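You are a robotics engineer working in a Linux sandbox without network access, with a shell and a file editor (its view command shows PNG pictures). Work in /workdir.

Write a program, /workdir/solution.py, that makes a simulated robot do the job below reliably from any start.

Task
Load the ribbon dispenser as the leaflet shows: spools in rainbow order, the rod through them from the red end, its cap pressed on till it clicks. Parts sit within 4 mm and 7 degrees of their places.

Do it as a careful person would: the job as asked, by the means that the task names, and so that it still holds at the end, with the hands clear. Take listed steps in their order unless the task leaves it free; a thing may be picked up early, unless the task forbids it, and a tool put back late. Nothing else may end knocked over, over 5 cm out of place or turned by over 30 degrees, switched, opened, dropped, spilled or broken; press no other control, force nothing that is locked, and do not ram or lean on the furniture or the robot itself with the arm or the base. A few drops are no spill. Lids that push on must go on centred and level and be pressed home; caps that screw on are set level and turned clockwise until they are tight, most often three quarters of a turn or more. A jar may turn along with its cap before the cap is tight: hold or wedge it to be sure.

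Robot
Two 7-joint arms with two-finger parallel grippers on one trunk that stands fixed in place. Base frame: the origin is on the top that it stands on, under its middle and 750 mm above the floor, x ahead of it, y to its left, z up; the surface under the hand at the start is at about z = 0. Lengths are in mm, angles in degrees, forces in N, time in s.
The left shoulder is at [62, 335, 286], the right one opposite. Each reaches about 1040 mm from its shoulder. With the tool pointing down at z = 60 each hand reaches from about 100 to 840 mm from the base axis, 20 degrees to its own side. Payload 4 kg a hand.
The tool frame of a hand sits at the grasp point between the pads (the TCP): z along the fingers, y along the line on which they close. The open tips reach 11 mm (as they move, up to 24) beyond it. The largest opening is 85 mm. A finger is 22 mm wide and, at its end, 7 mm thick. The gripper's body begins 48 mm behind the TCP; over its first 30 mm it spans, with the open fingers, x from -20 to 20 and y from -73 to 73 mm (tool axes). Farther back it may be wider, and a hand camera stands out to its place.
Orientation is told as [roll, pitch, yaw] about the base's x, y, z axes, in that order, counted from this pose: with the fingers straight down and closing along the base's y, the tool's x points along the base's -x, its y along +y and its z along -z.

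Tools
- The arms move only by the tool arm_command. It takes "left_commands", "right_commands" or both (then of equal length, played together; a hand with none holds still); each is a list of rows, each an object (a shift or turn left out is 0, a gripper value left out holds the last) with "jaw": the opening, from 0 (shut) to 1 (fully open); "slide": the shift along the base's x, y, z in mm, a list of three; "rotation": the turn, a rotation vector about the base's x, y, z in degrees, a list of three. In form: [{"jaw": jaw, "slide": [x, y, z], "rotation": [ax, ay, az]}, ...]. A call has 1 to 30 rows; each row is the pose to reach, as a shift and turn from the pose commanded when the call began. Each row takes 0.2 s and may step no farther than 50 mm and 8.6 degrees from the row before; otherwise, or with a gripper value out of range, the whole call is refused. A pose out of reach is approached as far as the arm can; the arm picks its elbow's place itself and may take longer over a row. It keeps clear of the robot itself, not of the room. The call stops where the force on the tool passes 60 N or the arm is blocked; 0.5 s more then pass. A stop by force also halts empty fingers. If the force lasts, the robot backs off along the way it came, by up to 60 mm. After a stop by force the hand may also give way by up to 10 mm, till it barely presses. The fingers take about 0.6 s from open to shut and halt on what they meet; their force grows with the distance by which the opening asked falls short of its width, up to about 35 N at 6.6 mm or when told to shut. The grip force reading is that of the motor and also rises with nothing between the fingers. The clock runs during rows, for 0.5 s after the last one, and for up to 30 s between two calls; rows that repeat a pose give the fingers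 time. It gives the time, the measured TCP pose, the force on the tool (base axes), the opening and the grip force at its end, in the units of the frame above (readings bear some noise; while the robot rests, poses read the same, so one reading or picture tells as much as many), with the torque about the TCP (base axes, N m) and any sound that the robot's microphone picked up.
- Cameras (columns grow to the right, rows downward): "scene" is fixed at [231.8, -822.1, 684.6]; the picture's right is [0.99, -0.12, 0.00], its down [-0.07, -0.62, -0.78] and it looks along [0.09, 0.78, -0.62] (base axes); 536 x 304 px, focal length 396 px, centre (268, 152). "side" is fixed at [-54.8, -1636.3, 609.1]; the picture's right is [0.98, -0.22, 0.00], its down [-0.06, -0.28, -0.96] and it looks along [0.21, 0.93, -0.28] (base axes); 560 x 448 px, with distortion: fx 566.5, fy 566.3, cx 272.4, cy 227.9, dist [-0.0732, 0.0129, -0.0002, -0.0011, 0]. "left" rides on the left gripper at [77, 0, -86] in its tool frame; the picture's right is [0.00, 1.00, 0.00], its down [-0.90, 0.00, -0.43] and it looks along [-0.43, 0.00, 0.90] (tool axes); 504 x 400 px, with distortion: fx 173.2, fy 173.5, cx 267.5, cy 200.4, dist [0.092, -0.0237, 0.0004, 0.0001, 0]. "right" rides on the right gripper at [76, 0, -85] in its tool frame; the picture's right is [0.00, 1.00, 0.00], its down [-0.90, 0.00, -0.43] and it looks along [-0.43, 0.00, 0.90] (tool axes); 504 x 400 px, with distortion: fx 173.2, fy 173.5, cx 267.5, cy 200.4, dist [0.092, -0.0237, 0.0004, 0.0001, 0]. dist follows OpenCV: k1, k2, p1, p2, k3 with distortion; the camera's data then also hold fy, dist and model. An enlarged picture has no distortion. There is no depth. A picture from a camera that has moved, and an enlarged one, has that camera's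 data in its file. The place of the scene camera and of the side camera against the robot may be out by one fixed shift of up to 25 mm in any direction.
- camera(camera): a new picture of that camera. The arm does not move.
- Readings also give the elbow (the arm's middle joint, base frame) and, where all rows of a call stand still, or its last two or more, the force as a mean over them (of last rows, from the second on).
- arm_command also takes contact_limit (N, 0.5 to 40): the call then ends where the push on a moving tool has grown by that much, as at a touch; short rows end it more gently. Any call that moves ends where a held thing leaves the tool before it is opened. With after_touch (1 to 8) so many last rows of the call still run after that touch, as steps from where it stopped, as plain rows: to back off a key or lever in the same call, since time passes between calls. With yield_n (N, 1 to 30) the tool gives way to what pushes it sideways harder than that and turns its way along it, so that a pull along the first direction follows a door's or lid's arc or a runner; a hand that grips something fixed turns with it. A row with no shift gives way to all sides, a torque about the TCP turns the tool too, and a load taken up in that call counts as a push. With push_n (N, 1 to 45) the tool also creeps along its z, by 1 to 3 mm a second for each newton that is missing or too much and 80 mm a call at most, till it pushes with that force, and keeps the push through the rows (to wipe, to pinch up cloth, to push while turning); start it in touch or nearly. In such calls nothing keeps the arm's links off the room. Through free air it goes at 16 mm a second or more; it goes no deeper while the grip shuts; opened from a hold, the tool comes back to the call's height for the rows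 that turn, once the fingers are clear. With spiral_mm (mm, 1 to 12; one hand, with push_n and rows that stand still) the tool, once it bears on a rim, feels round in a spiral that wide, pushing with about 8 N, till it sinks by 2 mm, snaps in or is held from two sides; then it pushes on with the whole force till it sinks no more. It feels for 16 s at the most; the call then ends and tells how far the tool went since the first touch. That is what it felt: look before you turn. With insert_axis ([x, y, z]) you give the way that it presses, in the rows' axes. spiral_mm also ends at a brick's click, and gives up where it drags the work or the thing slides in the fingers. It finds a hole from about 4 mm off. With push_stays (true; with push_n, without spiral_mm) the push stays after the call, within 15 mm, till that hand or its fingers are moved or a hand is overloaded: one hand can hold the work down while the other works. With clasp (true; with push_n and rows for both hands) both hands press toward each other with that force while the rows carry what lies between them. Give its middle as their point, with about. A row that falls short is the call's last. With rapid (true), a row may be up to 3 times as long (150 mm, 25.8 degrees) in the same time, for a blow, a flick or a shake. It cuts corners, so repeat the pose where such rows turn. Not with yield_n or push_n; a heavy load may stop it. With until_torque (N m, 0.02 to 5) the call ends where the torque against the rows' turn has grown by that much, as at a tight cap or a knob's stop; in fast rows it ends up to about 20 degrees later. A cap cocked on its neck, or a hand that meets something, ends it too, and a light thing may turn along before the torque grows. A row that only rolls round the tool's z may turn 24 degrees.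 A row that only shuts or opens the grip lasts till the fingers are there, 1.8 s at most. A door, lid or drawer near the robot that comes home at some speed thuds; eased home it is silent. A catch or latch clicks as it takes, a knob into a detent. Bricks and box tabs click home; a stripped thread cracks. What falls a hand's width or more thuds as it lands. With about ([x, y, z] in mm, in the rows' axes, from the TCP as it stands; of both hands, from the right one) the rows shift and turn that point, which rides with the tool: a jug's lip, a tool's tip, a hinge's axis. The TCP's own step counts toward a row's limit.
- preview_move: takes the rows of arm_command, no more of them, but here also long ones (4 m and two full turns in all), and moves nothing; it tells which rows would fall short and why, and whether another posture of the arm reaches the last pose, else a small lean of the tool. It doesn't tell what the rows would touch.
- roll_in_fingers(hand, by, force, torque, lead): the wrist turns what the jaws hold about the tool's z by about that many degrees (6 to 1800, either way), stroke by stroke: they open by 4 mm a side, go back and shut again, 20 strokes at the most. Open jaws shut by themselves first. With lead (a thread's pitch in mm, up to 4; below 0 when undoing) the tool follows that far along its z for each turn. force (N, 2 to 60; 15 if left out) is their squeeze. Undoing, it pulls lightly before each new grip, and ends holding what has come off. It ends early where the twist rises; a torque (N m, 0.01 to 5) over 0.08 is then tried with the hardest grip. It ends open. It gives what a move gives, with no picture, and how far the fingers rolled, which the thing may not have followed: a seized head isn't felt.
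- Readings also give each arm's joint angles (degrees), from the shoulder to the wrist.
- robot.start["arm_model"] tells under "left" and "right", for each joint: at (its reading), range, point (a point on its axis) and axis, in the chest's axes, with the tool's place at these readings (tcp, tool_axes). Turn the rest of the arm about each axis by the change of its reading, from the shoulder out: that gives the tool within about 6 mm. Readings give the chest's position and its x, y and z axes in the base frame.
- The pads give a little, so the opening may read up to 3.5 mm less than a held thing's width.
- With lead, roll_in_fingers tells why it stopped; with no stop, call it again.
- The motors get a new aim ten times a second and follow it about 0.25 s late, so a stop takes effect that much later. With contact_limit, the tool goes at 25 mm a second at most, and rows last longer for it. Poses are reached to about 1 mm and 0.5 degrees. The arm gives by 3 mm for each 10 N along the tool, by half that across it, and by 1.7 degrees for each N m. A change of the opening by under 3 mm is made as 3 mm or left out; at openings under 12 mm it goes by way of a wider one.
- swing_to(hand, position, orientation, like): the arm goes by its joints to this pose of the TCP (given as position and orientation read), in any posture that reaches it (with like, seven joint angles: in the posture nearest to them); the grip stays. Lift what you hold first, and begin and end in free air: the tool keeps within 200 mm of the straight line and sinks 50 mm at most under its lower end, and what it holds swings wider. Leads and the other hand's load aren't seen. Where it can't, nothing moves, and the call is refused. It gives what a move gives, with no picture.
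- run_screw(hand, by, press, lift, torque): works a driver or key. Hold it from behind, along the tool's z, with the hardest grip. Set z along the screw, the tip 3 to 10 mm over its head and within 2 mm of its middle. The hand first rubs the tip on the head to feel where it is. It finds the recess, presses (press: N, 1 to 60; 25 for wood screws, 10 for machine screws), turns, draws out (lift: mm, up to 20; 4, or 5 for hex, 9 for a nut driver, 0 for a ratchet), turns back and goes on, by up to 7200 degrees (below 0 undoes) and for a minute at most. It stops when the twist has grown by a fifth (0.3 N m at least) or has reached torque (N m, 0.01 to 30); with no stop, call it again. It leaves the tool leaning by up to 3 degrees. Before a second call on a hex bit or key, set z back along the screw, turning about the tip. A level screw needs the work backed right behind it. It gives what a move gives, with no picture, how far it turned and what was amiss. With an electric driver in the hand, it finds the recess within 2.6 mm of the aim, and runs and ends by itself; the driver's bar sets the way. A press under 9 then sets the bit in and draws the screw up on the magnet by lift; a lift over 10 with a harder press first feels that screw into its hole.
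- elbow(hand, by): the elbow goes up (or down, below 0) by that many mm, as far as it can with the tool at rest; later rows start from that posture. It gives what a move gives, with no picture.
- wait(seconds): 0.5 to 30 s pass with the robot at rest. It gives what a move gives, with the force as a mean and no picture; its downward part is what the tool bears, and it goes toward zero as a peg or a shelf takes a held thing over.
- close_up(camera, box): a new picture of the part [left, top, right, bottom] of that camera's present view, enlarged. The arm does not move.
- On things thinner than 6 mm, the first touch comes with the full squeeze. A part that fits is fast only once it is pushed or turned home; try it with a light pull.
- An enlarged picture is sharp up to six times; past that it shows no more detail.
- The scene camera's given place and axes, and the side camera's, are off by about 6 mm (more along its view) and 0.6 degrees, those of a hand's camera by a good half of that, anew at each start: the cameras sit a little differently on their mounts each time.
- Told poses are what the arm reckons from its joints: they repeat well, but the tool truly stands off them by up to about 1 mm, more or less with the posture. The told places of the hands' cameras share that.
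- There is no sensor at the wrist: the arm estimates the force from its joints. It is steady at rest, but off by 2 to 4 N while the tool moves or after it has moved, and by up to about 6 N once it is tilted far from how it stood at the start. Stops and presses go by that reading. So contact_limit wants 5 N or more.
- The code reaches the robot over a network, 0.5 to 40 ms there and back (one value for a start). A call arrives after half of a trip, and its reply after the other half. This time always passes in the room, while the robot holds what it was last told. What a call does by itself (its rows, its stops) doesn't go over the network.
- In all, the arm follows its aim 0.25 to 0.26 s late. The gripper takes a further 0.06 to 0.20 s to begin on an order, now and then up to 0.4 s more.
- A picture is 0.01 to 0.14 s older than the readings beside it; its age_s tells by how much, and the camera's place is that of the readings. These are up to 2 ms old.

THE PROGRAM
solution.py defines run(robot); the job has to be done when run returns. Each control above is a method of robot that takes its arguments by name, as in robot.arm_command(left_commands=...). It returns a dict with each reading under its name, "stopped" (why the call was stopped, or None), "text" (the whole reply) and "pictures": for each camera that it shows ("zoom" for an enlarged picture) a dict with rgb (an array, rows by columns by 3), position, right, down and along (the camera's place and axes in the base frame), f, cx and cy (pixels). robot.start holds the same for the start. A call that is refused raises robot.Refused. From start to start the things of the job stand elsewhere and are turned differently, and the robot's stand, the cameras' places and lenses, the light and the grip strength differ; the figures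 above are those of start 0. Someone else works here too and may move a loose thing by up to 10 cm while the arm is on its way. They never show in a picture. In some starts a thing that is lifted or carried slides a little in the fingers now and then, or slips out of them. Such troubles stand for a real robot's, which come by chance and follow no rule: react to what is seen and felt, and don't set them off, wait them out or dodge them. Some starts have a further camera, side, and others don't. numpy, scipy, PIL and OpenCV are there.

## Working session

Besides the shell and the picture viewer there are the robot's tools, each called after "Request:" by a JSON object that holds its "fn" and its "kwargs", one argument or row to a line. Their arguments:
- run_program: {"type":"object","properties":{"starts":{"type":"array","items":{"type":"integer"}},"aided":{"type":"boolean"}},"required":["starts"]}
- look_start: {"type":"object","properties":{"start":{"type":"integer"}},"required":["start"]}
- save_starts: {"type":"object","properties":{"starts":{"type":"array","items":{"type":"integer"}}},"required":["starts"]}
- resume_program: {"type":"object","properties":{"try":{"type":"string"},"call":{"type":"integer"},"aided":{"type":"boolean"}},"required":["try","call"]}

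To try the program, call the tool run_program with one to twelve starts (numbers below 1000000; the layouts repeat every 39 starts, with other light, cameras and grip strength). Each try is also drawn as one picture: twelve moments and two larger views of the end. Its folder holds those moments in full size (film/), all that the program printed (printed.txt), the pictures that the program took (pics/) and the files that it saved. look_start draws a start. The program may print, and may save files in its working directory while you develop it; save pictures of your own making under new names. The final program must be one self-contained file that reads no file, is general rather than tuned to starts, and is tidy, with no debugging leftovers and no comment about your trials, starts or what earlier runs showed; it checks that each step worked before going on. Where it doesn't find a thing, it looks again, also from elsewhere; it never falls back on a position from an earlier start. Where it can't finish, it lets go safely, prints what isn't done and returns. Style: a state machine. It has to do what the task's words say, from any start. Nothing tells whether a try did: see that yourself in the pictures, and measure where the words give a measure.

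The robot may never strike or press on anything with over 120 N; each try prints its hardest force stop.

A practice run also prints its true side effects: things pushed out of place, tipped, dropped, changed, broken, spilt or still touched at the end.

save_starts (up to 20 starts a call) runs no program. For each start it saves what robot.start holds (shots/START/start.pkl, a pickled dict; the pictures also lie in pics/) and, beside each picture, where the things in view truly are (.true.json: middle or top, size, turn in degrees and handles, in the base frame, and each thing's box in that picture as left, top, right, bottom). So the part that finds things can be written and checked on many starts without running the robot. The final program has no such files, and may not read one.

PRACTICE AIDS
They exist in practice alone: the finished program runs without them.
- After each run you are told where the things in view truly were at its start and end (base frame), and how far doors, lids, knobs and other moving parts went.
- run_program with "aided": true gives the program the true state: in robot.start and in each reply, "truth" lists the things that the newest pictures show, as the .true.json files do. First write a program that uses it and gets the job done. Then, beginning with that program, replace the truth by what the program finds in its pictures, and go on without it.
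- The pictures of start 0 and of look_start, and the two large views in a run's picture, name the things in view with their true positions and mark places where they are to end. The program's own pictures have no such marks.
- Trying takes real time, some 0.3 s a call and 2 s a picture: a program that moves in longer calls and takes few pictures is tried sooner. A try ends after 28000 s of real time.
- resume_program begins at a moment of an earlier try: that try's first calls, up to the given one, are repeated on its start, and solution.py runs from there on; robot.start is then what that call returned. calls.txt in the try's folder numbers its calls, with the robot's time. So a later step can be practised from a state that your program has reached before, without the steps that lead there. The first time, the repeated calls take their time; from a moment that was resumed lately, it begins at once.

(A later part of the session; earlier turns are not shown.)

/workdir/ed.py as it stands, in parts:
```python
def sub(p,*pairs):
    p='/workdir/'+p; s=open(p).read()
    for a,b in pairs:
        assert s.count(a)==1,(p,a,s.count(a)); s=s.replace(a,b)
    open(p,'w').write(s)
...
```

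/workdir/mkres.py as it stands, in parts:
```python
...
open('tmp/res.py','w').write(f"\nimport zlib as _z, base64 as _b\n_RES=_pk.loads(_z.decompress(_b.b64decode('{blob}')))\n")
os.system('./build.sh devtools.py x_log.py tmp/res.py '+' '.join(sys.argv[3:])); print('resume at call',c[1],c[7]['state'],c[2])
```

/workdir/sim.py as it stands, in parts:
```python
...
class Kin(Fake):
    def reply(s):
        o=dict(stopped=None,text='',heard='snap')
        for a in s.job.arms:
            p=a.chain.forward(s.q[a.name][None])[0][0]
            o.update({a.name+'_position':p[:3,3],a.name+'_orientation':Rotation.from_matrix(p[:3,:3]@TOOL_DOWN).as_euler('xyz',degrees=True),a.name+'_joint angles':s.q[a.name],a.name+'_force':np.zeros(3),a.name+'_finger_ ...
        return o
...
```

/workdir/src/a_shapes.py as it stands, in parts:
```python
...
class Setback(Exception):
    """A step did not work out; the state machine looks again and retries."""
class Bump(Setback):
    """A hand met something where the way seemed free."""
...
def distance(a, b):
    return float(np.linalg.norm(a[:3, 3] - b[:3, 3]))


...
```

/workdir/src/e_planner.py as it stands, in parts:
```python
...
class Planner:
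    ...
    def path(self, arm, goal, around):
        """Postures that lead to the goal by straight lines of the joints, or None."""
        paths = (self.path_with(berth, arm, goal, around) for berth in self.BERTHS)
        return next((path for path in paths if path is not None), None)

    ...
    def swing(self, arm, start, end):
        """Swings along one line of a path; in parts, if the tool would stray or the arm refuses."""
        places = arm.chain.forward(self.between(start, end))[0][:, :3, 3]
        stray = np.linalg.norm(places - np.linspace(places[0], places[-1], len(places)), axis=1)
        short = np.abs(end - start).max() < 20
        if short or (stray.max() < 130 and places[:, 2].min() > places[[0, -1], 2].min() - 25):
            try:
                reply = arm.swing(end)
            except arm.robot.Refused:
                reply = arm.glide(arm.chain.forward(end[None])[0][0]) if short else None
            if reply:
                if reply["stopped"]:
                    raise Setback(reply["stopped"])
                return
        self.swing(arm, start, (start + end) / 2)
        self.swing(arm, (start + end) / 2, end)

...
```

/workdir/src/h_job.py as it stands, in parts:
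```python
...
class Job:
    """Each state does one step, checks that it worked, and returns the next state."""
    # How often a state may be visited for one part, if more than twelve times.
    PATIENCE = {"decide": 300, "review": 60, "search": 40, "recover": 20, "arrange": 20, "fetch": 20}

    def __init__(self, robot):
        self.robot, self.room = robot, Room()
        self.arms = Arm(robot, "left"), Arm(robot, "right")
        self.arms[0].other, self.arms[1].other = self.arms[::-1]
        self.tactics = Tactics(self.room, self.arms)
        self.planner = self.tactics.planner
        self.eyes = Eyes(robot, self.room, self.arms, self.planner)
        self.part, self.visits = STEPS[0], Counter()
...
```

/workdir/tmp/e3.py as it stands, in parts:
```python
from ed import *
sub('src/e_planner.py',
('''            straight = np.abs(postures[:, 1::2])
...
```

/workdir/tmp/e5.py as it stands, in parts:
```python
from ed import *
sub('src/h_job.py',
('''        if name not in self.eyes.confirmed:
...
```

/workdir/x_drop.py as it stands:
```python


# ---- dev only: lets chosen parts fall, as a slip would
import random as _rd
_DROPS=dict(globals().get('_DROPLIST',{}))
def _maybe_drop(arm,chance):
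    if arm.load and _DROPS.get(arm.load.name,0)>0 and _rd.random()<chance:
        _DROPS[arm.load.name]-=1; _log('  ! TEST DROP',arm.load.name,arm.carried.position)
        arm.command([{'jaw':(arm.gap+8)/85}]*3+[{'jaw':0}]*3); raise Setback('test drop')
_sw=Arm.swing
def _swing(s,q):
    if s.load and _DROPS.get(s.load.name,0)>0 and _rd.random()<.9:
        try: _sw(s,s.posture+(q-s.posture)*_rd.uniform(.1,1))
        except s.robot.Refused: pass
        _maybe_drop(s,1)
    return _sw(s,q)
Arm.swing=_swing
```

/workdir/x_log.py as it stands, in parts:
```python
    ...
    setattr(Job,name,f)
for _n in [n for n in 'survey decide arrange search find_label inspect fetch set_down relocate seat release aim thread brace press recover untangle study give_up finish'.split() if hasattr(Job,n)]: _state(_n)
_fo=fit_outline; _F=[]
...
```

```bash
cd /workdir && cat src/f_eyes.py
```

```text
# ------------------------------------------------------------------- looking

# A spool's top seen along a ray of a hand camera; a mark names one spool at one place.
Sighting = namedtuple("Sighting", "camera told ray mark error")

# A camera may be rolled about a line of sight, and is tipped so that its fingers,
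# which begin at this slope below its axis, keep out of the view.
ROLLS = make_pose(np.zeros((8, 3)), turn(np.outer(range(0, 360, 45), Z)) @ turn(-12 * X))
FINGERS_SLOPE = 0.16


def sight_lines(tilts, count=8):
    """Lines of sight from all round, tilted so far from straight down."""
    return [np.sin(tilt) * out - np.cos(tilt) * Z for tilt in np.radians(tilts)
            for out in circle(1, 0, count if tilt else 1)]


def looking_along(views, point, line):
    """Makes those views cheaper that see a point along a line."""
    sights = [unit((view.route.poses[0] @ view.arm.mount)[:3, 3] - point) for view in views]
    return best_first(view._replace(cost=view.cost - 14 * abs(sight @ line))
                      for view, sight in zip(views, sights))


def near_or_far(fit_with):
    """Fits a thing where it should be, and with more slack in case it has slid."""
    near, far = fit_with(1), fit_with(3.5)
    return far if far.quality > near.quality + 0.08 else near


class Eyes:
    """Takes pictures with the hand cameras and keeps the room up to date from them."""

    def __init__(self, robot, room, arms, planner):
        self.robot, self.room, self.arms, self.planner = robot, room, arms, planner
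        self.first, self.album, self.sightings, self.moves = {}, [], [], Counter()
        self.searched = np.zeros(room.CELLS, bool)
        self.label_votes = 0.0
        self.confirmed = set()  # the things that the newest picture has shown
        feet = np.vstack([MAST[:7, :3], *(arm.chain.shoulder + circle(90, 0) for arm in arms),
                          *(arm.body()[0, :10, :3] for arm in arms)])
        room.clear(beyond_hull(feet, room.spots) < 50)
        for name in ("scene", "left", "right"):
            lens = next((arm.lens for arm in arms if arm.name == name), Lens())
            self.first[name] = Picture(robot.start["pictures"][name], lens, self.robot_balls())
            self.first[name].balance()
            self.map_ground(self.first[name])

    def robot_balls(self):
        parts = [np.vstack([arm.chain.column, arm.body(filling=hand_filling(arm.gap))[0]])
                 for arm in self.arms]
        return np.vstack([MAST, *parts])

    def covers(self, *names):
        """The things that may hide the named ones, held things included."""
        held = [arm.carried for arm in self.arms if arm.load and arm.load.name not in names]
        return self.room.others("rod rest", *names) + held

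    def close_up(self, arm, points, border=15.0):
        """An enlarged picture of the points, with a border of so many mm round them."""
        view = copy(self.first[arm.name])
        view.told = arm.pose @ arm.mount
        pixels = view.project(points)
        ahead = pixels[:, 0] > -1e4
        if not ahead.any():
            raise Setback(f"the {arm.name} camera looks the wrong way")
        pixels = pixels[ahead].clip(0, view.size)
        middle = (pixels.min(axis=0) + pixels.max(axis=0)) / 2
        half = np.ptp(pixels, axis=0) / 2 + border * view.scale(points[ahead].mean(axis=0))
        half = np.maximum(half, max(36, 0.6 * half.max()))
        box = np.concatenate([(middle - half).clip(0), np.minimum(middle + half, view.size)])
        data = self.robot.close_up(camera=arm.name, box=box.round().tolist())["pictures"]["zoom"]
        return Picture(data, arm.lens, self.robot_balls())

    def views(self, arms, points, lines, distances, covers=()):
        """Options from which a camera has the points in clear view along one of the lines."""
        options = []
        for arm in arms:
            sight = np.linalg.inv(arm.mount)
            robot = np.vstack([MAST, arm.chain.column, arm.other.chain.column])
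            if arm.other.claim is not None:
                robot = np.vstack([robot, arm.other.body(filling=hand_filling(arm.other.gap))[0]])
            routes = []
            for line, (rank, away) in product(lines, enumerate(distances)):
                eye = points.mean(axis=0) - away * line
                rays = balls(np.linspace(points, eye, 30)[2:].reshape(-1, 3), 0)
                if ball_gaps(rays[None], robot) > 0 and not any(
                        cover.hides(eye, points).any() for cover in covers):
                    routes += [route_by(camera @ sight, cost=0.5 * rank + self.staleness(camera))
                               for camera in aimed(eye, line, Z) @ ROLLS
                               if np.all(local(camera, points) @ (0, 1, -FINGERS_SLOPE) < 0)]
            options += self.planner.errands(arm, routes)
        return best_first(options)

    def staleness(self, camera):
        """How much a view repeats the last ones."""
        changes = [np.linalg.norm(difference(picture.told, camera), axis=1)
                   for picture in self.album]
        return sum(3 * np.exp(-shift / 400 - twist / 40) for shift, twist in changes)

    def look_from(self, options):
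        """Goes to the best of the views and looks; returns the arm and its picture."""
        arm = self.planner.reach(options).arm
        return arm, self.look(arm)

    def look_at(self, name, distances):
        """Looks at one thing from about so far away; returns the arm that looks."""
        top = self.room.things[name].position + 20 * Z
        return self.look_from(self.views(self.arms, top[None], sight_lines((0, 25, 45)), distances,
                                         self.room.others(name, *self.room.fitted)))[0]

    def look(self, arm):
        data = self.robot.camera(camera=arm.name)["pictures"][arm.name]
        picture = Picture(data, arm.lens, self.robot_balls())
        self.notice(picture)
        return picture

    def notice(self, picture):
        """Checks the known things against a picture and seeks the others in it."""
        self.album, self.confirmed = [*self.album[-5:], picture], set()
        held = [arm.load.name for arm in self.arms if arm.load]
        for name, follow, seek in (("dispenser", self.follow_dispenser, self.seek_dispenser),
                                   ("rod", self.follow_rod, self.seek_rod),
                                   *((name, self.follow_part, self.seek_part)
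                                     for name in (*RAINBOW, "cap"))):
            if self.room.knows(name):
                follow(name, picture)
            if not self.room.knows(name) and name not in held:
                seek(name, picture)
        if "rod rest" in self.room.things and "leaflet" not in self.room.things:
            self.seek_leaflet()
        self.map_ground(picture)
        self.calibrate()

    def confirm(self, name, pose):
        self.room.put(name, pose)
        self.confirmed.add(name)

    def explore(self, near):
        """Looks at ground near a point that has not been searched; tells whether any was left."""
        spots = self.room.spots
        reach = np.min([np.linalg.norm(spots - arm.chain.shoulder, axis=2) for arm in self.arms], 0)
        for _ in range(8):
            left = ~self.searched & (reach < 930) & (self.room.margin(spots)[1] > -15)
            left &= spots[..., 0] > -60
            worth = left * (ndimage.gaussian_filter(left * 1.0, 5)
                            * np.exp(-np.linalg.norm(spots - near, axis=2) / 150))
            if not left.any():
                break
            spot = spots[np.unravel_index(worth.argmax(), worth.shape)]
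            self.searched |= np.linalg.norm(spots - spot, axis=2) < 70
            leaflet = [thing for thing in self.room.others() if thing.name == "leaflet"]
            views = self.views(self.arms, spot[None] + 30 * Z, sight_lines((0, 20, 40)),
                               (300, 240, 380), leaflet)
            if views:
                self.look_from(views)
                return True
        return False

    def lose(self, name):
        """Starts a new search; the earlier pictures are out of date."""
        self.room.lose(name)
        self.searched[:] = False
        self.album = self.album[-1:]

    def map_ground(self, picture):
        spots = self.room.spots
        seen = picture.shows(spots.reshape(-1, 3), self.covers()).reshape(self.room.CELLS)
        self.room.clear(seen & is_wood(picture.sample(picture.tones, spots)))
        if any(picture.lens is arm.lens for arm in self.arms):
            offset = picture.eye - spots
            self.searched |= seen & (offset[..., 2] / (offset ** 2).sum(axis=2) > 1 / 650)

    def on_free_ground(self, point):
        return self.room.margin(point)[1] > -15 and not any(
            thing.distances(point[None])[0] < 0 for thing in self.room.others()
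            if thing.name == "leaflet")

    @staticmethod
    def in_good_view(picture, thing, covers):
        """Whether a long thing is near and shows its outline; the dispenser, also across it."""
        _, normals, (motion,) = traced(picture, thing, freedoms([thing.pose[:3, 0]]), covers)
        across = (np.abs((motion * normals).sum(axis=1)) > 0.25).sum()
        return (len(normals) > 80 and (across > 40 or thing.name == "rod")
                and np.linalg.norm(picture.eye - thing.position) < 480)

    # The spools and the cap

    def follow_part(self, name, picture):
        thing, covers = self.room.things[name], self.covers(name)
        share = colour_share(picture, thing, covers, glare=True)
        if share is None or picture.scale(thing.position) < 0.3 or name in self.room.fitted:
            return
        fit = fit_outline([picture], name, thing.pose, freedoms([8 * X, 8 * Y]), covers)
        if miscoloured(picture, Thing(name, fit.pose), covers):
            self.lose(name)
        elif fit.quality > (0.42 if stands_out(picture, name, fit, covers) else 0.55):
            self.confirm(name, fit.pose)
            self.note_sighting(picture, name, fit)
        elif share < 0.45 and picture.shows(placed(thing.pose, thing.shape.corners)).all():
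            self.lose(name)

    def seek_part(self, name, picture):
        covers, best = self.covers(name), None
        if name in self.room.lost and self.room.knows("dispenser") and self.at_home(picture, name):
            self.room.fit(name, HOMES[name])
            return
        for pixel in blobs(picture, name):
            point = picture.on_level(pixel, 20)[0]
            if self.on_free_ground(point) and picture.scale(point) > 0.25:
                fit = self.identify(name, picture, pixel, covers, thorough=name in self.room.lost)
                if fit and (best is None or fit.quality > best.quality):
                    best = fit
        if best:
            self.moves[name] += 1
            self.confirm(name, best.pose)
            self.note_sighting(picture, name, best)
            if self.room.knows("dispenser") and self.near_home(name, best.pose):
                self.room.fit(name, HOMES[name])

    def identify(self, name, picture, pixel, covers, thorough):
        """The best fit of a spool or the cap at a pixel, if there is a good one."""
        heights = [height for height in (28, 42, 58, 75) if thorough and any(
            thing.distances(picture.on_level(pixel, height))[0] < 26 for thing in covers
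            if thing.name != "leaflet")]
        poses, fits = resting_poses(picture, name, pixel, heights)[:None if thorough else 1], []
        if heights and name in RAINBOW and "dispenser" in self.room.things:
            slots = np.array([self.room.home(spool) for spool in RAINBOW])
            slot = slots[np.linalg.norm(picture.project(slots[:, :3, 3]) - pixel, axis=1).argmin()]
            poses.insert(0, (slot, freedoms([3 * slot[:3, 2]])))
        for pose, twists in poses:
            fit = fit_outline([picture], name, pose, twists, covers)
            taken = any(cover.distances(fit.pose[None, :3, 3])[0] < 8 for cover in covers
                        if cover.name in (*RAINBOW, "cap"))
            if (fit.count > 30 and not taken and stands_out(picture, name, fit, covers)
                    and not miscoloured(picture, Thing(name, fit.pose), covers)):
                fits.append(fit._replace(quality=fit.quality + 0.02 * (1 - len(twists))))
                if fit.quality > 0.85:
                    break
        return best_fit(fits, 0.45, 30)

    def examine(self, arm, name):
        """Tells from an enlarged picture how a spool or the cap lies after it was lost."""
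        thing = self.room.things[name]
        picture = self.close_up(arm, placed(thing.pose, thing.shape.corners), 20)
        pixel = picture.project(thing.position)
        fit = self.identify(name, picture, pixel, self.covers(name), thorough=True)
        if fit:
            self.confirm(name, fit.pose)

    def note_sighting(self, picture, name, fit):
        top = fit.pose[:3, 3] + SPOOL_HALF * Z
        offset = picture.eye - top
        away = np.linalg.norm(offset)
        if (name in RAINBOW and on_table(Thing(name, fit.pose)) and fit.quality > 0.6
                and offset[2] > 0.55 * away):
            camera = [arm.lens for arm in self.arms].index(picture.lens)
            self.sightings.append(Sighting(camera, picture.told, unit(local(picture.pose, top)),
                                           f"{name} {self.moves[name]}",
                                           0.4 + 0.002 * away ** 2 / offset[2]))

    def calibrate(self):
        """Finds how the hand cameras sit, such that all sightings of each spool agree."""
        if len(self.sightings) < 6:
            return
        cameras, told, rays, marks, errors = map(np.array, zip(*self.sightings))
        marks = np.unique(marks, return_inverse=True)[1]
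        blend = (marks == marks[:, None]) / errors ** 2
        blend /= blend.sum(axis=1, keepdims=True)

        def misses(values):
            offsets = values.reshape(2, 6)[cameras]
            poses = told @ make_pose(offsets[:, :3], turn(offsets[:, 3:]))
            eyes, lines = poses[:, :3, 3], (poses[:, :3, :3] @ rays[..., None])[..., 0]
            tops = (eyes + lines * (2 * SPOOL_HALF - eyes[:, 2:]) / lines[:, 2:])[:, :2]
            return np.concatenate([((tops - blend @ tops) / errors[:, None]).ravel(),
                                   values / np.tile(np.repeat((2.5, 0.3), 3), 2)])

        start = np.concatenate([arm.lens.offset for arm in self.arms])
        offsets = least_squares(misses, start, loss="soft_l1", max_nfev=8).x.reshape(2, 6)
        for arm, offset in zip(self.arms, offsets):
            arm.lens.offset = offset

    def measure_load(self, arm, picture):
        """Measures how a spool or the cap lies in the fingers of the picture's own hand.

        Its distance from the camera can be told only as far as its face is in view.
        """
        jaw, sight = arm.pose[:3, 1], unit(arm.carried.position - picture.eye)
        depth = max(abs(sight @ arm.carried.axis) ** 2, 0.2) * sight
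        self.measure(arm, [picture], None, lambda slack: freedoms(
            [4 * slack * np.cross(jaw, sight), 1.5 * jaw, 4 * slack * depth], [7 * slack * jaw]))

    @staticmethod
    def measure(arm, pictures, covers, twists):
        """Fits an arm's load to the pictures, and notes how it lies in the fingers."""
        load = arm.carried
        best = near_or_far(
            lambda slack: fit_outline(pictures, load.name, load.pose, twists(slack), covers))
        if best.quality < 0.45:
            raise Setback("the part cannot be made out in the fingers")
        arm.hold(best.pose)

    def near_home(self, name, pose):
        home = self.room.home(name)
        askew = angle(pose[:3, 2], home[:3, 2])
        return distance(pose, home) < 6 and min(askew, 180 - askew) < 11

    def rides_high(self, picture, name):
        """Whether a fitted spool's colour shows above the outline that it has in its slot."""
        spool = self.room.things[name]
        points = placed(shifted(spool.pose, PERCH * Z), SPOOL.paint)
        points = points[picture.shows(points, self.covers(name))
                        & ~spool.hides(picture.eye, 2 * points - picture.eye, -3.5)]
        coloured = has_colour(picture.sample(picture.tones, points), name)
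        return len(points) >= 12 and coloured.mean() > 0.5

    def at_home(self, picture, name):
        """Whether a spool is down in its slot, or the cap on the rod; None if it is out of view."""
        home, covers = self.room.home(name), self.covers(name)
        share = colour_share(picture, Thing(name, home), covers)
        if share is None or picture.scale(home[:3, 3]) < 0.45:
            return None
        twists = freedoms([4 * home[:3, 2], 2 * home[:3, 1], 3 * Z], 4 * home[:3, :2].T)
        fit = fit_outline([picture], name, home, twists, covers)
        if fit.count < 25:
            return None
        return bool(fit.quality > 0.33 and share > 0.4 and self.near_home(name, fit.pose))

    # The dispenser

    def refer(self, picture):
        """Corrects a picture's camera pose such that it shows the dispenser where it is known."""
        pose = self.room.things["dispenser"].pose
        fit = fit_outline([picture], "dispenser", pose,
                          freedoms(3 * np.eye(3), [0.3 * X, 0.3 * Y, 0.7 * Z]),
                          self.covers("dispenser"))
        if fit.quality < 0.55:
            self.lose("dispenser")
            raise Setback("the dispenser cannot be made out")
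        picture.correction = pose @ np.linalg.inv(fit.pose) @ picture.correction
        return picture

    def follow_dispenser(self, name, picture):
        thing, covers = self.room.things[name], self.covers(name)
        if not self.in_good_view(picture, thing, covers):
            return
        twists = freedoms([15 * thing.pose[:3, 0], 8 * thing.pose[:3, 1]], [3 * Z])
        fit = fit_outline([picture], name, thing.pose, twists, covers)
        rivals = [fit_outline([picture], name, shifted(fit.pose, fit.pose[:3, 0] * x),
                              freedoms([X, Y], [Z]), covers, search=False)
                  for x in DIVIDERS if x]
        doubt = max(rival.quality * min(rival.count / max(fit.count, 1), 1) for rival in rivals)
        if fit.quality > max(0.3, doubt - 0.03):
            self.confirm(name, fit.pose)
            self.read_label([picture])
        else:
            self.lose(name)

    def seek_dispenser(self, name, _picture):
        covers = self.covers(name, *self.room.fitted)
        fits = [fit_outline(self.album, name, pose, freedoms([14 * X, 14 * Y], [5 * Z]), covers)
                for score, pose in best_places(name, pale_wood_view(self.album, 28, covers))
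                if score > 0.1 and self.on_free_ground(pose[:3, 3])]
        best = best_fit(fits, 0.3 if self.room.fitted else 0.42, 0)
        if best and best.count > 150 and any(
                self.in_good_view(picture, Thing(name, best.pose), covers)
                for picture in self.album):
            before = self.room.things.get(name)
            back = before is not None and before.pose[:3, 0] @ best.pose[:3, 0] < 0
            self.room.put(name, best.pose @ make_pose(rotation=turn(180 * back * Z)))
            self.label_votes = 0.0
            self.read_label(self.album)

    def read_label(self, pictures):
        """Turns the dispenser's frame round if its label shows on the other side."""
        pose = self.room.things["dispenser"].pose
        self.label_votes += label_evidence(pictures, pose, self.covers("dispenser"))
        if self.label_votes < 0 and not self.room.fitted:
            self.room.put("dispenser", pose @ make_pose(rotation=turn(180 * Z)))
            self.label_votes *= -1

    # The rod, its rest and the leaflet

    def fit_rod(self, pictures, pose, slack):
        """Fits the rod where it lies; its quality is the worse of the shaft's and the knob's.

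        The knob is faint against the table, which a very clear shaft makes up for. A stray
        rod's shaft has to be clearer, since the empty rest has edges like its own.
        """
        covers, along, across = self.covers("rod"), pose[:3, 2], unit(np.cross(Z, pose[:3, 2]))
        stray = not on_rest(pose) and self.room.travel_left(Thing("rod", pose)) is None
        covers += [thing for thing in self.room.others() if stray and thing.name == "rod rest"]
        fit = fit_outline(pictures, "rod", pose,
                          freedoms([12 * slack * along, 6 * slack * across], [2 * slack * Z]),
                          covers)
        knob = fit_outline(pictures, "knob", fit.pose, freedoms([3 * along, 2 * across]), covers)
        allowance = 0.1 + 2 * max(fit.quality - 0.68, 0) + 0.05 * stray
        quality = min(fit.quality - 0.14 * stray, knob.quality + allowance)
        return fit._replace(quality=0.0 if lacks_knob(pictures, fit.pose, covers) else quality)

    def measure_held_rod(self, arm, pictures):
        """Measures how the rod lies in one hand's fingers from the other hand's pictures."""
        along, across = arm.carried.axis, arm.pose[:3, 1]
        up = np.cross(along, across)
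        self.measure(arm, pictures, self.covers("rod"), lambda slack: freedoms(
            [4 * slack * along, 1.5 * across, 2 * slack * up], [3 * slack * across, 1.2 * up]))

    def follow_rod(self, name, picture):
        """Follows the rod, in views from above; once it is threaded, by its knob alone."""
        thing, covers = self.room.things[name], self.covers(name)
        knob_in_view = picture.shows(placed(thing.pose, KNOB.corners), covers).mean()
        scale, steep = picture.scale(thing.position), unit(picture.eye - thing.position)[2] > 0.45
        if self.room.travel_left(thing) is not None:
            if knob_in_view < 0.85 or scale < 0.7 or "dispenser" not in self.confirmed:
                return
            twists = freedoms([6 * thing.axis, 2 * unit(np.cross(Z, thing.axis))])
            fit = fit_outline([picture], "knob", thing.pose, twists, covers)
        elif (steep and knob_in_view > 0.7 and scale > 0.4
              and self.in_good_view(picture, thing, covers)):
            fit = near_or_far(lambda slack: self.fit_rod([picture], thing.pose, slack))
        else:
            return
        if fit.quality > 0.25:
            self.confirm_rod(fit.pose)
        elif scale > 0.7:
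            self.lose(name)

    def confirm_rod(self, pose):
        """Notes the rod's place, and whether it is at home or on its rest."""
        self.confirm("rod", pose)
        left = self.room.travel_left(self.room.things["rod"])
        if left is not None and left < 8:
            self.room.fit("rod", np.linalg.inv(self.room.things["dispenser"].pose) @ pose)
        elif on_rest(pose):
            middle = placed(pose, [REST_FROM_KNOB * Z])[0] * (1, 1, 0)
            self.room.put("rod rest", aimed(middle, Z, pose[:3, 2]))

    def rod_guesses(self, pictures, knob, tip):
        """Where the pictures suggest the rod, were its knob and its tip at these heights."""
        view = pale_wood_view(pictures, (knob + tip) / 2, self.covers("rod"))
        return [aimed(pose[:3, 3] + knob * Z, pose[:3, 0] * ROD_TIP + (tip - knob) * Z, Z)
                for score, pose in best_places("rod", view)
                if score > 0.2 and self.on_free_ground(pose[:3, 3])]

    def fit_leaning_rod(self, picture, guess):
        """Finds the rod's line in one picture, then its depth and its slope in the others."""
        covers, along = self.covers("rod"), guess[:3, 2]
        pose = fit_outline([picture], "rod", guess,
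                           freedoms([20 * along, 8 * np.cross(Z, along)], [3 * Z]), covers).pose
        along, sight = pose[:3, 2], unit(pose[:3, 3] - picture.eye)
        normal = unit(np.cross(sight, along))
        twists = freedoms([35 * along, 45 * sight, 2 * normal], [22 * normal, 0.7 * Z])
        pose = fit_outline(self.album, "rod", pose, twists, covers).pose
        lowest = placed(pose, ROD.corners)[:, 2].min()
        return self.fit_rod(self.album, shifted(pose, (lowest.clip(0, 70) - lowest) * Z), 1.8)

    def seek_rod(self, name, picture):
        """Seeks the rod on its rest; once it was lost, also lying, threaded or leaning.

        It then takes two pictures to tell at which height it lies. The dispenser has to be
        known, since its walls look like the rod.
        """
        if not self.room.knows("dispenser"):
            return
        lost, home = name in self.room.lost, self.room.home(name)
        fits = [self.fit_rod(self.album, guess, 1.8)
                for heights in ((ROD_REST_HEIGHT,) * 2, (12, 4))[:1 + lost]
                for guess in self.rod_guesses(self.album, *heights)]
        if lost and "dispenser" in self.confirmed:
            fits += [self.fit_rod([picture], shifted(home, -left * home[:3, 2]), 0.7)
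                     for left in range(0, 160, 14)]
        best = best_fit(fits, 0.42, 40)
        if lost and not best:
            best = best_fit([self.fit_leaning_rod(picture, guess)
                             for guess in self.rod_guesses([picture], 28, 28)], 0.42, 40)
        if best and (not lost or self.room.travel_left(Thing(name, best.pose)) is not None
                     or parallax(self.album, best.pose, self.covers(name)) > 15):
            self.confirm_rod(best.pose)

    def seek_leaflet(self):
        """Looks for the leaflet on either side of the rod's rest."""
        for side in (0, 180):
            pose = self.room.things["rod rest"].pose @ make_pose(rotation=turn(side * Z))
            pose = shifted(pose, 100 * pose[:3, 1])
            fit = fit_outline(self.album, "leaflet", pose, freedoms([40 * X, 40 * Y], [4 * Z]))
            face = placed(fit.pose, lattice(range(-180, 181, 20), (0,), (0,))
                          + 0.1 * np.array([0, LEAFLET_LEAN, LEAFLET_HEIGHT]))
            tones = np.vstack([picture.sample(picture.tones, face[picture.shows(face)])
                               for picture in self.album])
            if fit.quality > 0.55 and fit.count > 70 and is_wood(tones).mean() < 0.3:
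                self.room.put("leaflet", fit.pose)
```

```bash
cd /workdir && cat src/d_arms.py; cat lg; cat tmp/end025.py
```

```text
# ---------------------------------------------------------------------- arms

TOOL_DOWN = np.diag([-1.0, 1.0, -1.0])
FULL_GAP, FINGER_HALF, LINK_RADIUS = 85.0, 11.0, 52.0
MAST = np.vstack([balls(lattice((0,), (0,), (20, 60, 100)), 48),
                  balls(lattice((-90, -45, 0, 15), (0,), (130,)), 42),
                  balls(135 * Z + np.outer(range(40, 760, 40), (-0.255, 0, 0.967)), 28),
                  balls((-190, 0, 880), 130)])


def finger_reach(gap):
    """How far the fingertips stand beyond the TCP at an opening."""
    return np.sqrt(57.5 ** 2 - (gap / 2 - 5.5) ** 2) - 33


@lru_cache(maxsize=None)
def hand_balls(gap):
    """Balls that fill the fingers, the gripper, its camera and the wrist, in the tool frame."""
    half, tip = gap / 2, finger_reach(gap)
    knuckle = np.array([0, half + 8, tip - 43])
    finger = np.vstack([
        balls(lattice((-8, 0, 8), (half + 3.3,), tip - np.array([3, 10, 18, 27])), 3.6),
        balls(lattice((-2, 2), (half + 7,), tip - np.array([12, 21, 30])), 6.5),
        balls(np.linspace((0, half + 22, tip - 48), (0, 45 + half / 3, -78), 3), 15),
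        balls(lattice((-9, 9), (0,), (0,)) + knuckle, 10), balls((0, 30, -75), 21)])
    body = np.vstack([balls(lattice((0,), (-10, 10), (-70,)), 23), balls((0, 0, -105), 39),
                      balls(lattice((0,), (0,), range(-135, -320, -35)), 46),
                      balls(lattice((83,), (-8, 8), (-99,)), 23), balls((55, 0, -115), 18),
                      balls(lattice((58,), (-25, 0, 25), (-154,)), 29),
                      balls(lattice((-38,), (0,), (-92, -112)), 20)])
    return np.vstack([finger, finger * (1, -1, 1, 1), body])


def placed_balls(pose, filling):
    centres = placed(pose, filling[:, :3])
    return np.concatenate([centres, np.broadcast_to(filling[:, 3:], (*centres.shape[:-1], 1))], -1)


def ball_gaps(sets, others):
    """For each set of balls, the gap to the nearest of the other balls."""
    flat = sets.reshape(-1, 4)
    gaps = [(cdist(batch[:, :3], others[:, :3]) - others[:, 3]).min(axis=1) - batch[:, 3]
            for batch in np.array_split(flat, len(flat) * len(others) // 100_000 + 1)]
    return np.concatenate(gaps).reshape(len(sets), -1).min(axis=1)


class Chain:
    """The kinematics of one arm, for stacks of postures."""

    def __init__(self, model, chest):
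        self.told, self.limits = np.array(model["at"]), np.array(model["range"]).T
        self.points = placed(chest, [*model["point"], model["tcp"]])
        self.axes = unit(np.array(model["axis"]) @ chest[:3, :3].T)
        self.tool = Rotation.from_matrix(chest[:3, :3] @ np.array(model["tool_axes"]).T).as_matrix()
        (pose,), (joints,), (axes,) = self.forward(np.zeros((1, 7)))
        self.signs, self.upright = np.sign(axes[:, 1] + axes[:, 2]), pose[:3, :3]
        self.shoulder = np.array([*joints[0, :2], joints[1, 2]])
        self.lengths = np.diff([*joints[1::2, 2], pose[2, 3]])
        self.column = balls(np.linspace(self.shoulder * (1, 1, 0.05), self.shoulder, 8), 50)

    def forward(self, postures):
        """The tool's poses, and the joints' places and axes."""
        change = np.radians(postures - self.told)[..., None, None]
        rotation = np.tile(np.eye(3), (len(postures), 1, 1))
        point, joints, axes = np.tile(self.points[0], (len(postures), 1)), [], []
        for j, axis in enumerate(self.axes):
            joints.append(point)
            axes.append(rotation @ axis)
            cross = np.cross(np.eye(3), axis)
            rotation = rotation @ (np.eye(3) + np.sin(change[:, j]) * cross
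                                   + (1 - np.cos(change[:, j])) * (cross @ cross))
            point = point + rotation @ (self.points[j + 1] - self.points[j])
        return make_pose(point, rotation @ self.tool), np.stack(joints, 1), np.stack(axes, 1)

    def follow(self, postures, poses, steps=4):
        """The nearest postures that give the poses, and which of them get there."""
        for _ in range(steps):
            now, joints, axes = self.forward(postures)
            twist = np.cross(now[:, :3, :3], poses[:, :3, :3], axis=1).sum(axis=2) / 2
            miss = np.hstack([(poses - now)[:, :3, 3] / 300, twist])
            effect = np.concatenate([np.cross(axes, now[:, None, :3, 3] - joints) / 300, axes], 2)
            square = effect.transpose(0, 2, 1) @ effect + 1e-3 * np.eye(6)
            change = effect @ np.linalg.solve(square, miss[..., None])
            postures = postures + np.degrees(change[..., 0])
        return postures, np.linalg.norm(miss, axis=1) < 0.01

    def solve(self, poses):
        """Postures for the poses: their pose's index, their elbow's swivel, their angles."""
        upper, fore, hand = self.lengths
        swivels = np.arange(-80, 81, 20)
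        index, swivel = np.repeat(np.arange(len(poses)), len(swivels)), np.tile(swivels, len(poses))
        reach = poses[index, :3, 3] - hand * poses[index, :3, 2] - self.shoulder
        span = np.linalg.norm(reach, axis=1, keepdims=True).clip(upper - fore + 1, upper + fore - 1)
        along = (upper ** 2 - fore ** 2 + span ** 2) / (2 * span)
        side = unit(np.cross(Z, reach))
        lean = np.radians(swivel)[:, None]
        out = np.cos(lean) * np.cross(unit(reach), side) + np.sin(lean) * side
        first = unit(along * unit(reach) + np.sqrt(upper ** 2 - along ** 2) * out)
        second = unit(reach - upper * first)
        hinge = unit(np.cross(first, second))
        frames = [np.stack([np.cross(hinge, z), hinge, z], axis=2) for z in (first, second)]
        wrist = frames[1].transpose(0, 2, 1) @ poses[index, :3, :3] @ self.upright.T
        bend = np.degrees(np.arccos((first * second).sum(axis=1, keepdims=True).clip(-1, 1)))
        postures = np.vstack([np.hstack([a, bend, b]) for a, b in
                              product(self.ball_joint(frames[0]), self.ball_joint(wrist))])
        postures = (postures * self.signs + 180) % 360 - 180
        fit = self.leeway(postures).min(axis=1) > 3
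        return np.tile(index, 4)[fit], np.tile(swivel, 4)[fit], postures[fit]

    @staticmethod
    def ball_joint(r):
        """Both sets of turns about z, y and z that make each rotation."""
        turns = np.degrees(np.column_stack([np.arctan2(r[:, 1, 2], r[:, 0, 2]),
                                            np.arccos(r[:, 2, 2].clip(-1, 1)),
                                            np.arctan2(r[:, 2, 1], -r[:, 2, 0])]))
        return turns, turns * (1, -1, 1) + (180, 0, 180)

    def leeway(self, postures):
        return np.minimum(postures - self.limits[0], self.limits[1] - postures)

    def link_balls(self, joints):
        """Balls along the upper arm and the forearm."""
        share = np.linspace(0, 1, 8)[1:, None]
        centres = np.concatenate([joints[:, a, None] * (1 - share) + joints[:, b, None] * share
                                  for a, b in ((1, 3), (3, 5))], axis=1)
        return np.concatenate([centres, np.full((*centres.shape[:2], 1), LINK_RADIUS)], axis=2)


class Arm:
    """One arm: its readings, what it holds, and its plain moves."""

    def __init__(self, robot, name):
        self.robot, self.name, self.other, self.lens = robot, name, None, Lens()
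        start = robot.start
        chest = make_pose(start["chest position"], np.array(start["chest axes"]).T)
        self.chain = Chain(start["arm_model"][name], chest)
        self.read(start)
        self.mount = np.linalg.inv(self.pose) @ camera_pose(start["pictures"][name])
        self.load = None   # the held thing, with its pose in the tool frame
        self.claim = None  # the balls of the space that it needs while it may not be sent away

    def read(self, reply):
        tilt = Rotation.from_euler("xyz", reply[f"{self.name}_orientation"], degrees=True)
        self.pose = make_pose(reply[f"{self.name}_position"], tilt.as_matrix() @ TOOL_DOWN)
        self.posture = np.array(reply[f"{self.name}_joint angles"], float)
        self.force = np.array(reply[f"{self.name}_force"], float)
        self.gap = float(np.clip(reply[f"{self.name}_finger_gap"], 0, FULL_GAP))

    def take_in(self, reply):
        self.read(reply)
        self.other.read(reply)
        return reply

    @property
    def carried(self):
        return Thing(self.load.name, self.pose @ self.load.pose)

    def hold(self, pose):
        """Notes where the load is now."""
        self.load = Thing(self.load.name, np.linalg.inv(self.pose) @ pose)

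    def filling(self):
        """The balls of the hand and of its load, in the tool frame."""
        return hand_filling(self.gap, self.load)

    def body(self, postures=None, filling=None):
        """The balls of the links and the hand, for each posture."""
        poses, joints, _ = self.chain.forward(self.posture[None] if postures is None else postures)
        hands = placed_balls(poses, self.filling() if filling is None else filling)
        return np.concatenate([self.chain.link_balls(joints), hands], axis=1)

    def command(self, rows, **limits):
        return self.take_in(self.robot.arm_command(**{f"{self.name}_commands": rows}, **limits))

    def glide(self, pose, step=30.0, **limits):
        """Moves the tool straight to a pose and returns the reply."""
        shift, twist = difference(self.pose, pose)
        count = int(min(max(np.linalg.norm(shift) / step, np.linalg.norm(twist) / 6), 28)) + 1
        shares = [*(np.arange(count) + 1) / count, 1.0]
        rows = [{"slide": (shift * share).tolist(), "rotation": (twist * share).tolist()}
                for share in shares]
        return self.command(rows, **limits)

    def move(self, *poses, **limits):
        """Moves the tool straight to each pose in turn; it is not meant to touch anything."""
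        for pose in poses:
            stopped = self.glide(pose, **limits)["stopped"]
            if not stopped and distance(self.pose, pose) > 3:
                self.take_in(self.robot.wait(seconds=1))
            if stopped and "left the tool" in stopped:
                raise Setback(stopped)
            if stopped or distance(self.pose, pose) > 8:
                raise Bump(stopped or f"the {self.name} hand fell short")

    def set_gap(self, gap):
        self.command([{"jaw": float(np.clip(gap / FULL_GAP, 0, 1))}] * 2)

    def swing(self, posture):
        pose = self.chain.forward(posture[None])[0][0]
        tilt = Rotation.from_matrix(pose[:3, :3] @ TOOL_DOWN).as_euler("xyz", degrees=True)
        return self.take_in(self.robot.swing_to(hand=self.name, position=pose[:3, 3].tolist(),
                                                orientation=tilt.tolist(), like=posture.tolist()))


def hand_filling(gap, load=None):
    hand = hand_balls(round(gap))
    return hand if load is None else np.vstack([hand, placed_balls(load.pose, load.shape.filling)])


#!/bin/bash
# lg RUN: the notable lines of a log
for r in "$@"; do echo "== $r"; grep -E "SETBACK|LOSE|  ! |STATE (search|find_label|set_down|relocate|give_up|finish)|home\? .* False|Error|END|line [0-9]" /workdir/runs/$r/log.txt | cut -c1-${W:-170} | head -${N:-25}; done
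import numpy as np
# dispenser x,y,turn ; then red..pink, rod, cap: x,y,z,turn
D={
200:((326,-14,-77),[(305,79,39,-167),(311,52,39,-167),(317,26,39,-167),(323,-1,39,-167),(329,-28,39,-167),(335,-55,39,13),(341,-82,39,-167),(348,-109,39,-167),(324,-9,39,-167),(355,-145,39,-167)]),
201:((259,-69,-78),[(239,25,39,12),(245,-3,39,12),(250,-29,39,-168),(256,-56,39,-168),(262,-83,39,-168),(267,-110,40,-168),(273,-137,39,-168),(279,-165,39,-168),(258,-64,39,-168),(286,-201,39,-168)]),
202:((328,-140,-77),[(307,-46,39,13),(313,-73,39,-167),(319,-100,39,13),(325,-126,39,-167),(331,-154,39,-167),(337,-180,39,-167),(343,-206,39,13),(349,-234,39,-167),(327,-135,39,-168),(357,-271,39,12)]),
203:((325,-54,-77),[(303,39,39,13),(309,12,39,-167),(315,-14,39,13),(322,-41,39,-167),(328,-68,39,13),(334,-94,39,13),(341,-121,39,-167),(347,-148,39,13),(323,-49,39,-167),(355,-185,39,-167)]),
204:((169,-34,-131),[(232,38,39,139),(214,18,39,-41),(196,-3,39,139),(178,-24,39,-41),(159,-44,39,-41),(142,-64,39,-41),(123,-86,39,139),(104,-107,39,139),(172,-30,39,-41),(80,-135,39,-41)]),
205:((312,-162,-71),[(281,-71,39,-161),(290,-97,39,-161),(299,-123,39,19),(308,-149,39,-161),(317,-175,40,-161),(326,-201,39,19),(335,-228,39,19),(345,-254,39,-161),(310,-157,39,-161),(356,-289,39,19)]),
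206:((329,-100,98),[(342,-195,39,-172),(338,-168,39,-172),(335,-141,39,-172),(331,-114,39,8),(327,-86,39,8),(323,-58,39,8),(319,-31,39,-172),(316,-4,39,8),(330,-106,39,-172),(311,32,39,-172)]),
207:((150,-98,-140),[(224,-37,39,-50),(203,-54,39,130),(181,-72,40,130),(160,-90,39,-50),(139,-107,39,-50),(118,-125,39,-50),(96,-142,39,-50),(75,-160,39,-50),(153,-94,39,130),(46,-183,39,130)]),
208:((331,-69,-79),[(313,25,39,-169),(318,-2,40,11),(323,-29,39,-169),(329,-56,39,-169),(334,-82,39,11),(339,-109,39,-169),(344,-136,39,-169),(350,-164,39,11),(331,-63,39,-169),(357,-200,39,11)]),
209:((323,-142,-79),[(305,-48,39,-169),(310,-75,39,11),(315,-102,39,-169),(321,-129,39,11),(326,-156,39,-169),(331,-183,39,11),(337,-210,40,11),(342,-238,39,-169),(322,-137,39,-169),(349,-274,39,11)]),
210:((151,-100,-141),[(226,-39,39,-51),(204,-57,39,-51),(183,-74,39,-51),(161,-92,39,129),(140,-109,39,-51),(118,-126,39,-51),(97,-144,39,129),(76,-161,39,-51),(155,-97,39,129),(47,-185,39,129)]),
211:((337,-74,-74),[(311,19,39,-164),(319,-8,39,16),(326,-34,39,-164),(334,-61,39,-164),(341,-87,39,-164),(348,-114,39,-164),(356,-141,39,16),(363,-167,39,-164),(335,-69,39,-164),(373,-203,39,-165)]),
}
for s,((x,y,t),P) in D.items():
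    P=np.array(P,float); a=np.radians(t); u=np.array([np.cos(a),np.sin(a)]); v=np.array([-u[1],u[0]])
    d=P[:,:2]-(x,y); al=d@u; ac=d@v
    slot=(np.arange(8)-3.5)*27.5
    tw=(P[:,3]-t+90+90)%180-90
    print(s,"spool max off %.1f"%np.hypot(al[:8]-slot,np.hypot(ac[:8],P[:8,2]-39)).max(),"rod %.1f %.1f"%(al[8],ac[8]),"cap %.1f %.1f"%(al[9],ac[9]),"rod->cap %.1f"%(al[9]-al[8]),"turn",np.abs(tw).max())
```

```bash
cd /workdir && cat > tmp/e1.py <<'EOF'
import sys; sys.path.insert(0,'/workdir')
from ed import *
sub('src/h_job.py',('''    PATIENCE = {"decide": 300, "review": 60, "search": 40, "recover": 20, "arrange": 20, "fetch": 20}
''','''    PATIENCE = dict(decide=300, review=60, search=40, recover=20, arrange=20, fetch=20)
'''))
sub('src/d_arms.py',('''            if stopped and "left the tool" in stopped:
                raise Setback(stopped)
            if stopped or distance(self.pose, pose) > 8:
                raise Bump(stopped or f"the {self.name} hand fell short")
''','''            if stopped or distance(self.pose, pose) > 8:
                raise setback_for(stopped or f"the {self.name} hand fell short")
'''),('''class Chain:
''','''def setback_for(stop):
    """A move is stopped either because the load has slipped out or because the hand has bumped."""
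    return Setback(stop) if "left the tool" in stop else Bump(stop)


class Chain:
'''))
sub('src/e_planner.py',('''                    raise Setback(reply["stopped"])
''','''                    raise setback_for(reply["stopped"])
'''))
sub('x_log.py',("untangle study","untangle review study"))
EOF
./py tmp/e1.py; grep -n "class Bump" -B12 -A4 src/a_shapes.py; echo "_DROPLIST=dict(rod=3)" > tmp/dl.py; ./build.sh devtools.py x_log.py tmp/dl.py x_drop.py; awk 'length>100{print FILENAME": "FNR}' src/*.py; ./py tmp/unused.py; ls runs | tail -12
```

```text
18-from scipy.spatial import ConvexHull
19-from scipy.spatial.distance import cdist
20-from scipy.spatial.transform import Rotation
21-
22-RAINBOW = ("red", "orange", "yellow", "green", "teal", "blue", "purple", "pink")
23-X, Y, Z = np.eye(3)
24-
25-
26-class Setback(Exception):
27-    """A step did not work out; the state machine looks again and retries."""
28-
29-
30:class Bump(Setback):
31-    """A hand met something where the way seemed free."""
32-
33-
34-class NoWay(Setback):
2788 solution.py
once: ['_err', '__getattr__']
seek_dispenser ['_picture']
Counter({120: 16, 100: 15, 105: 2, 110: 1})
030_start343
030_start344
030_start345
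030_start346
031_start340
031_start346
031_start347
031_start348
031_start349
031_start350
031_start351
031_start352
```

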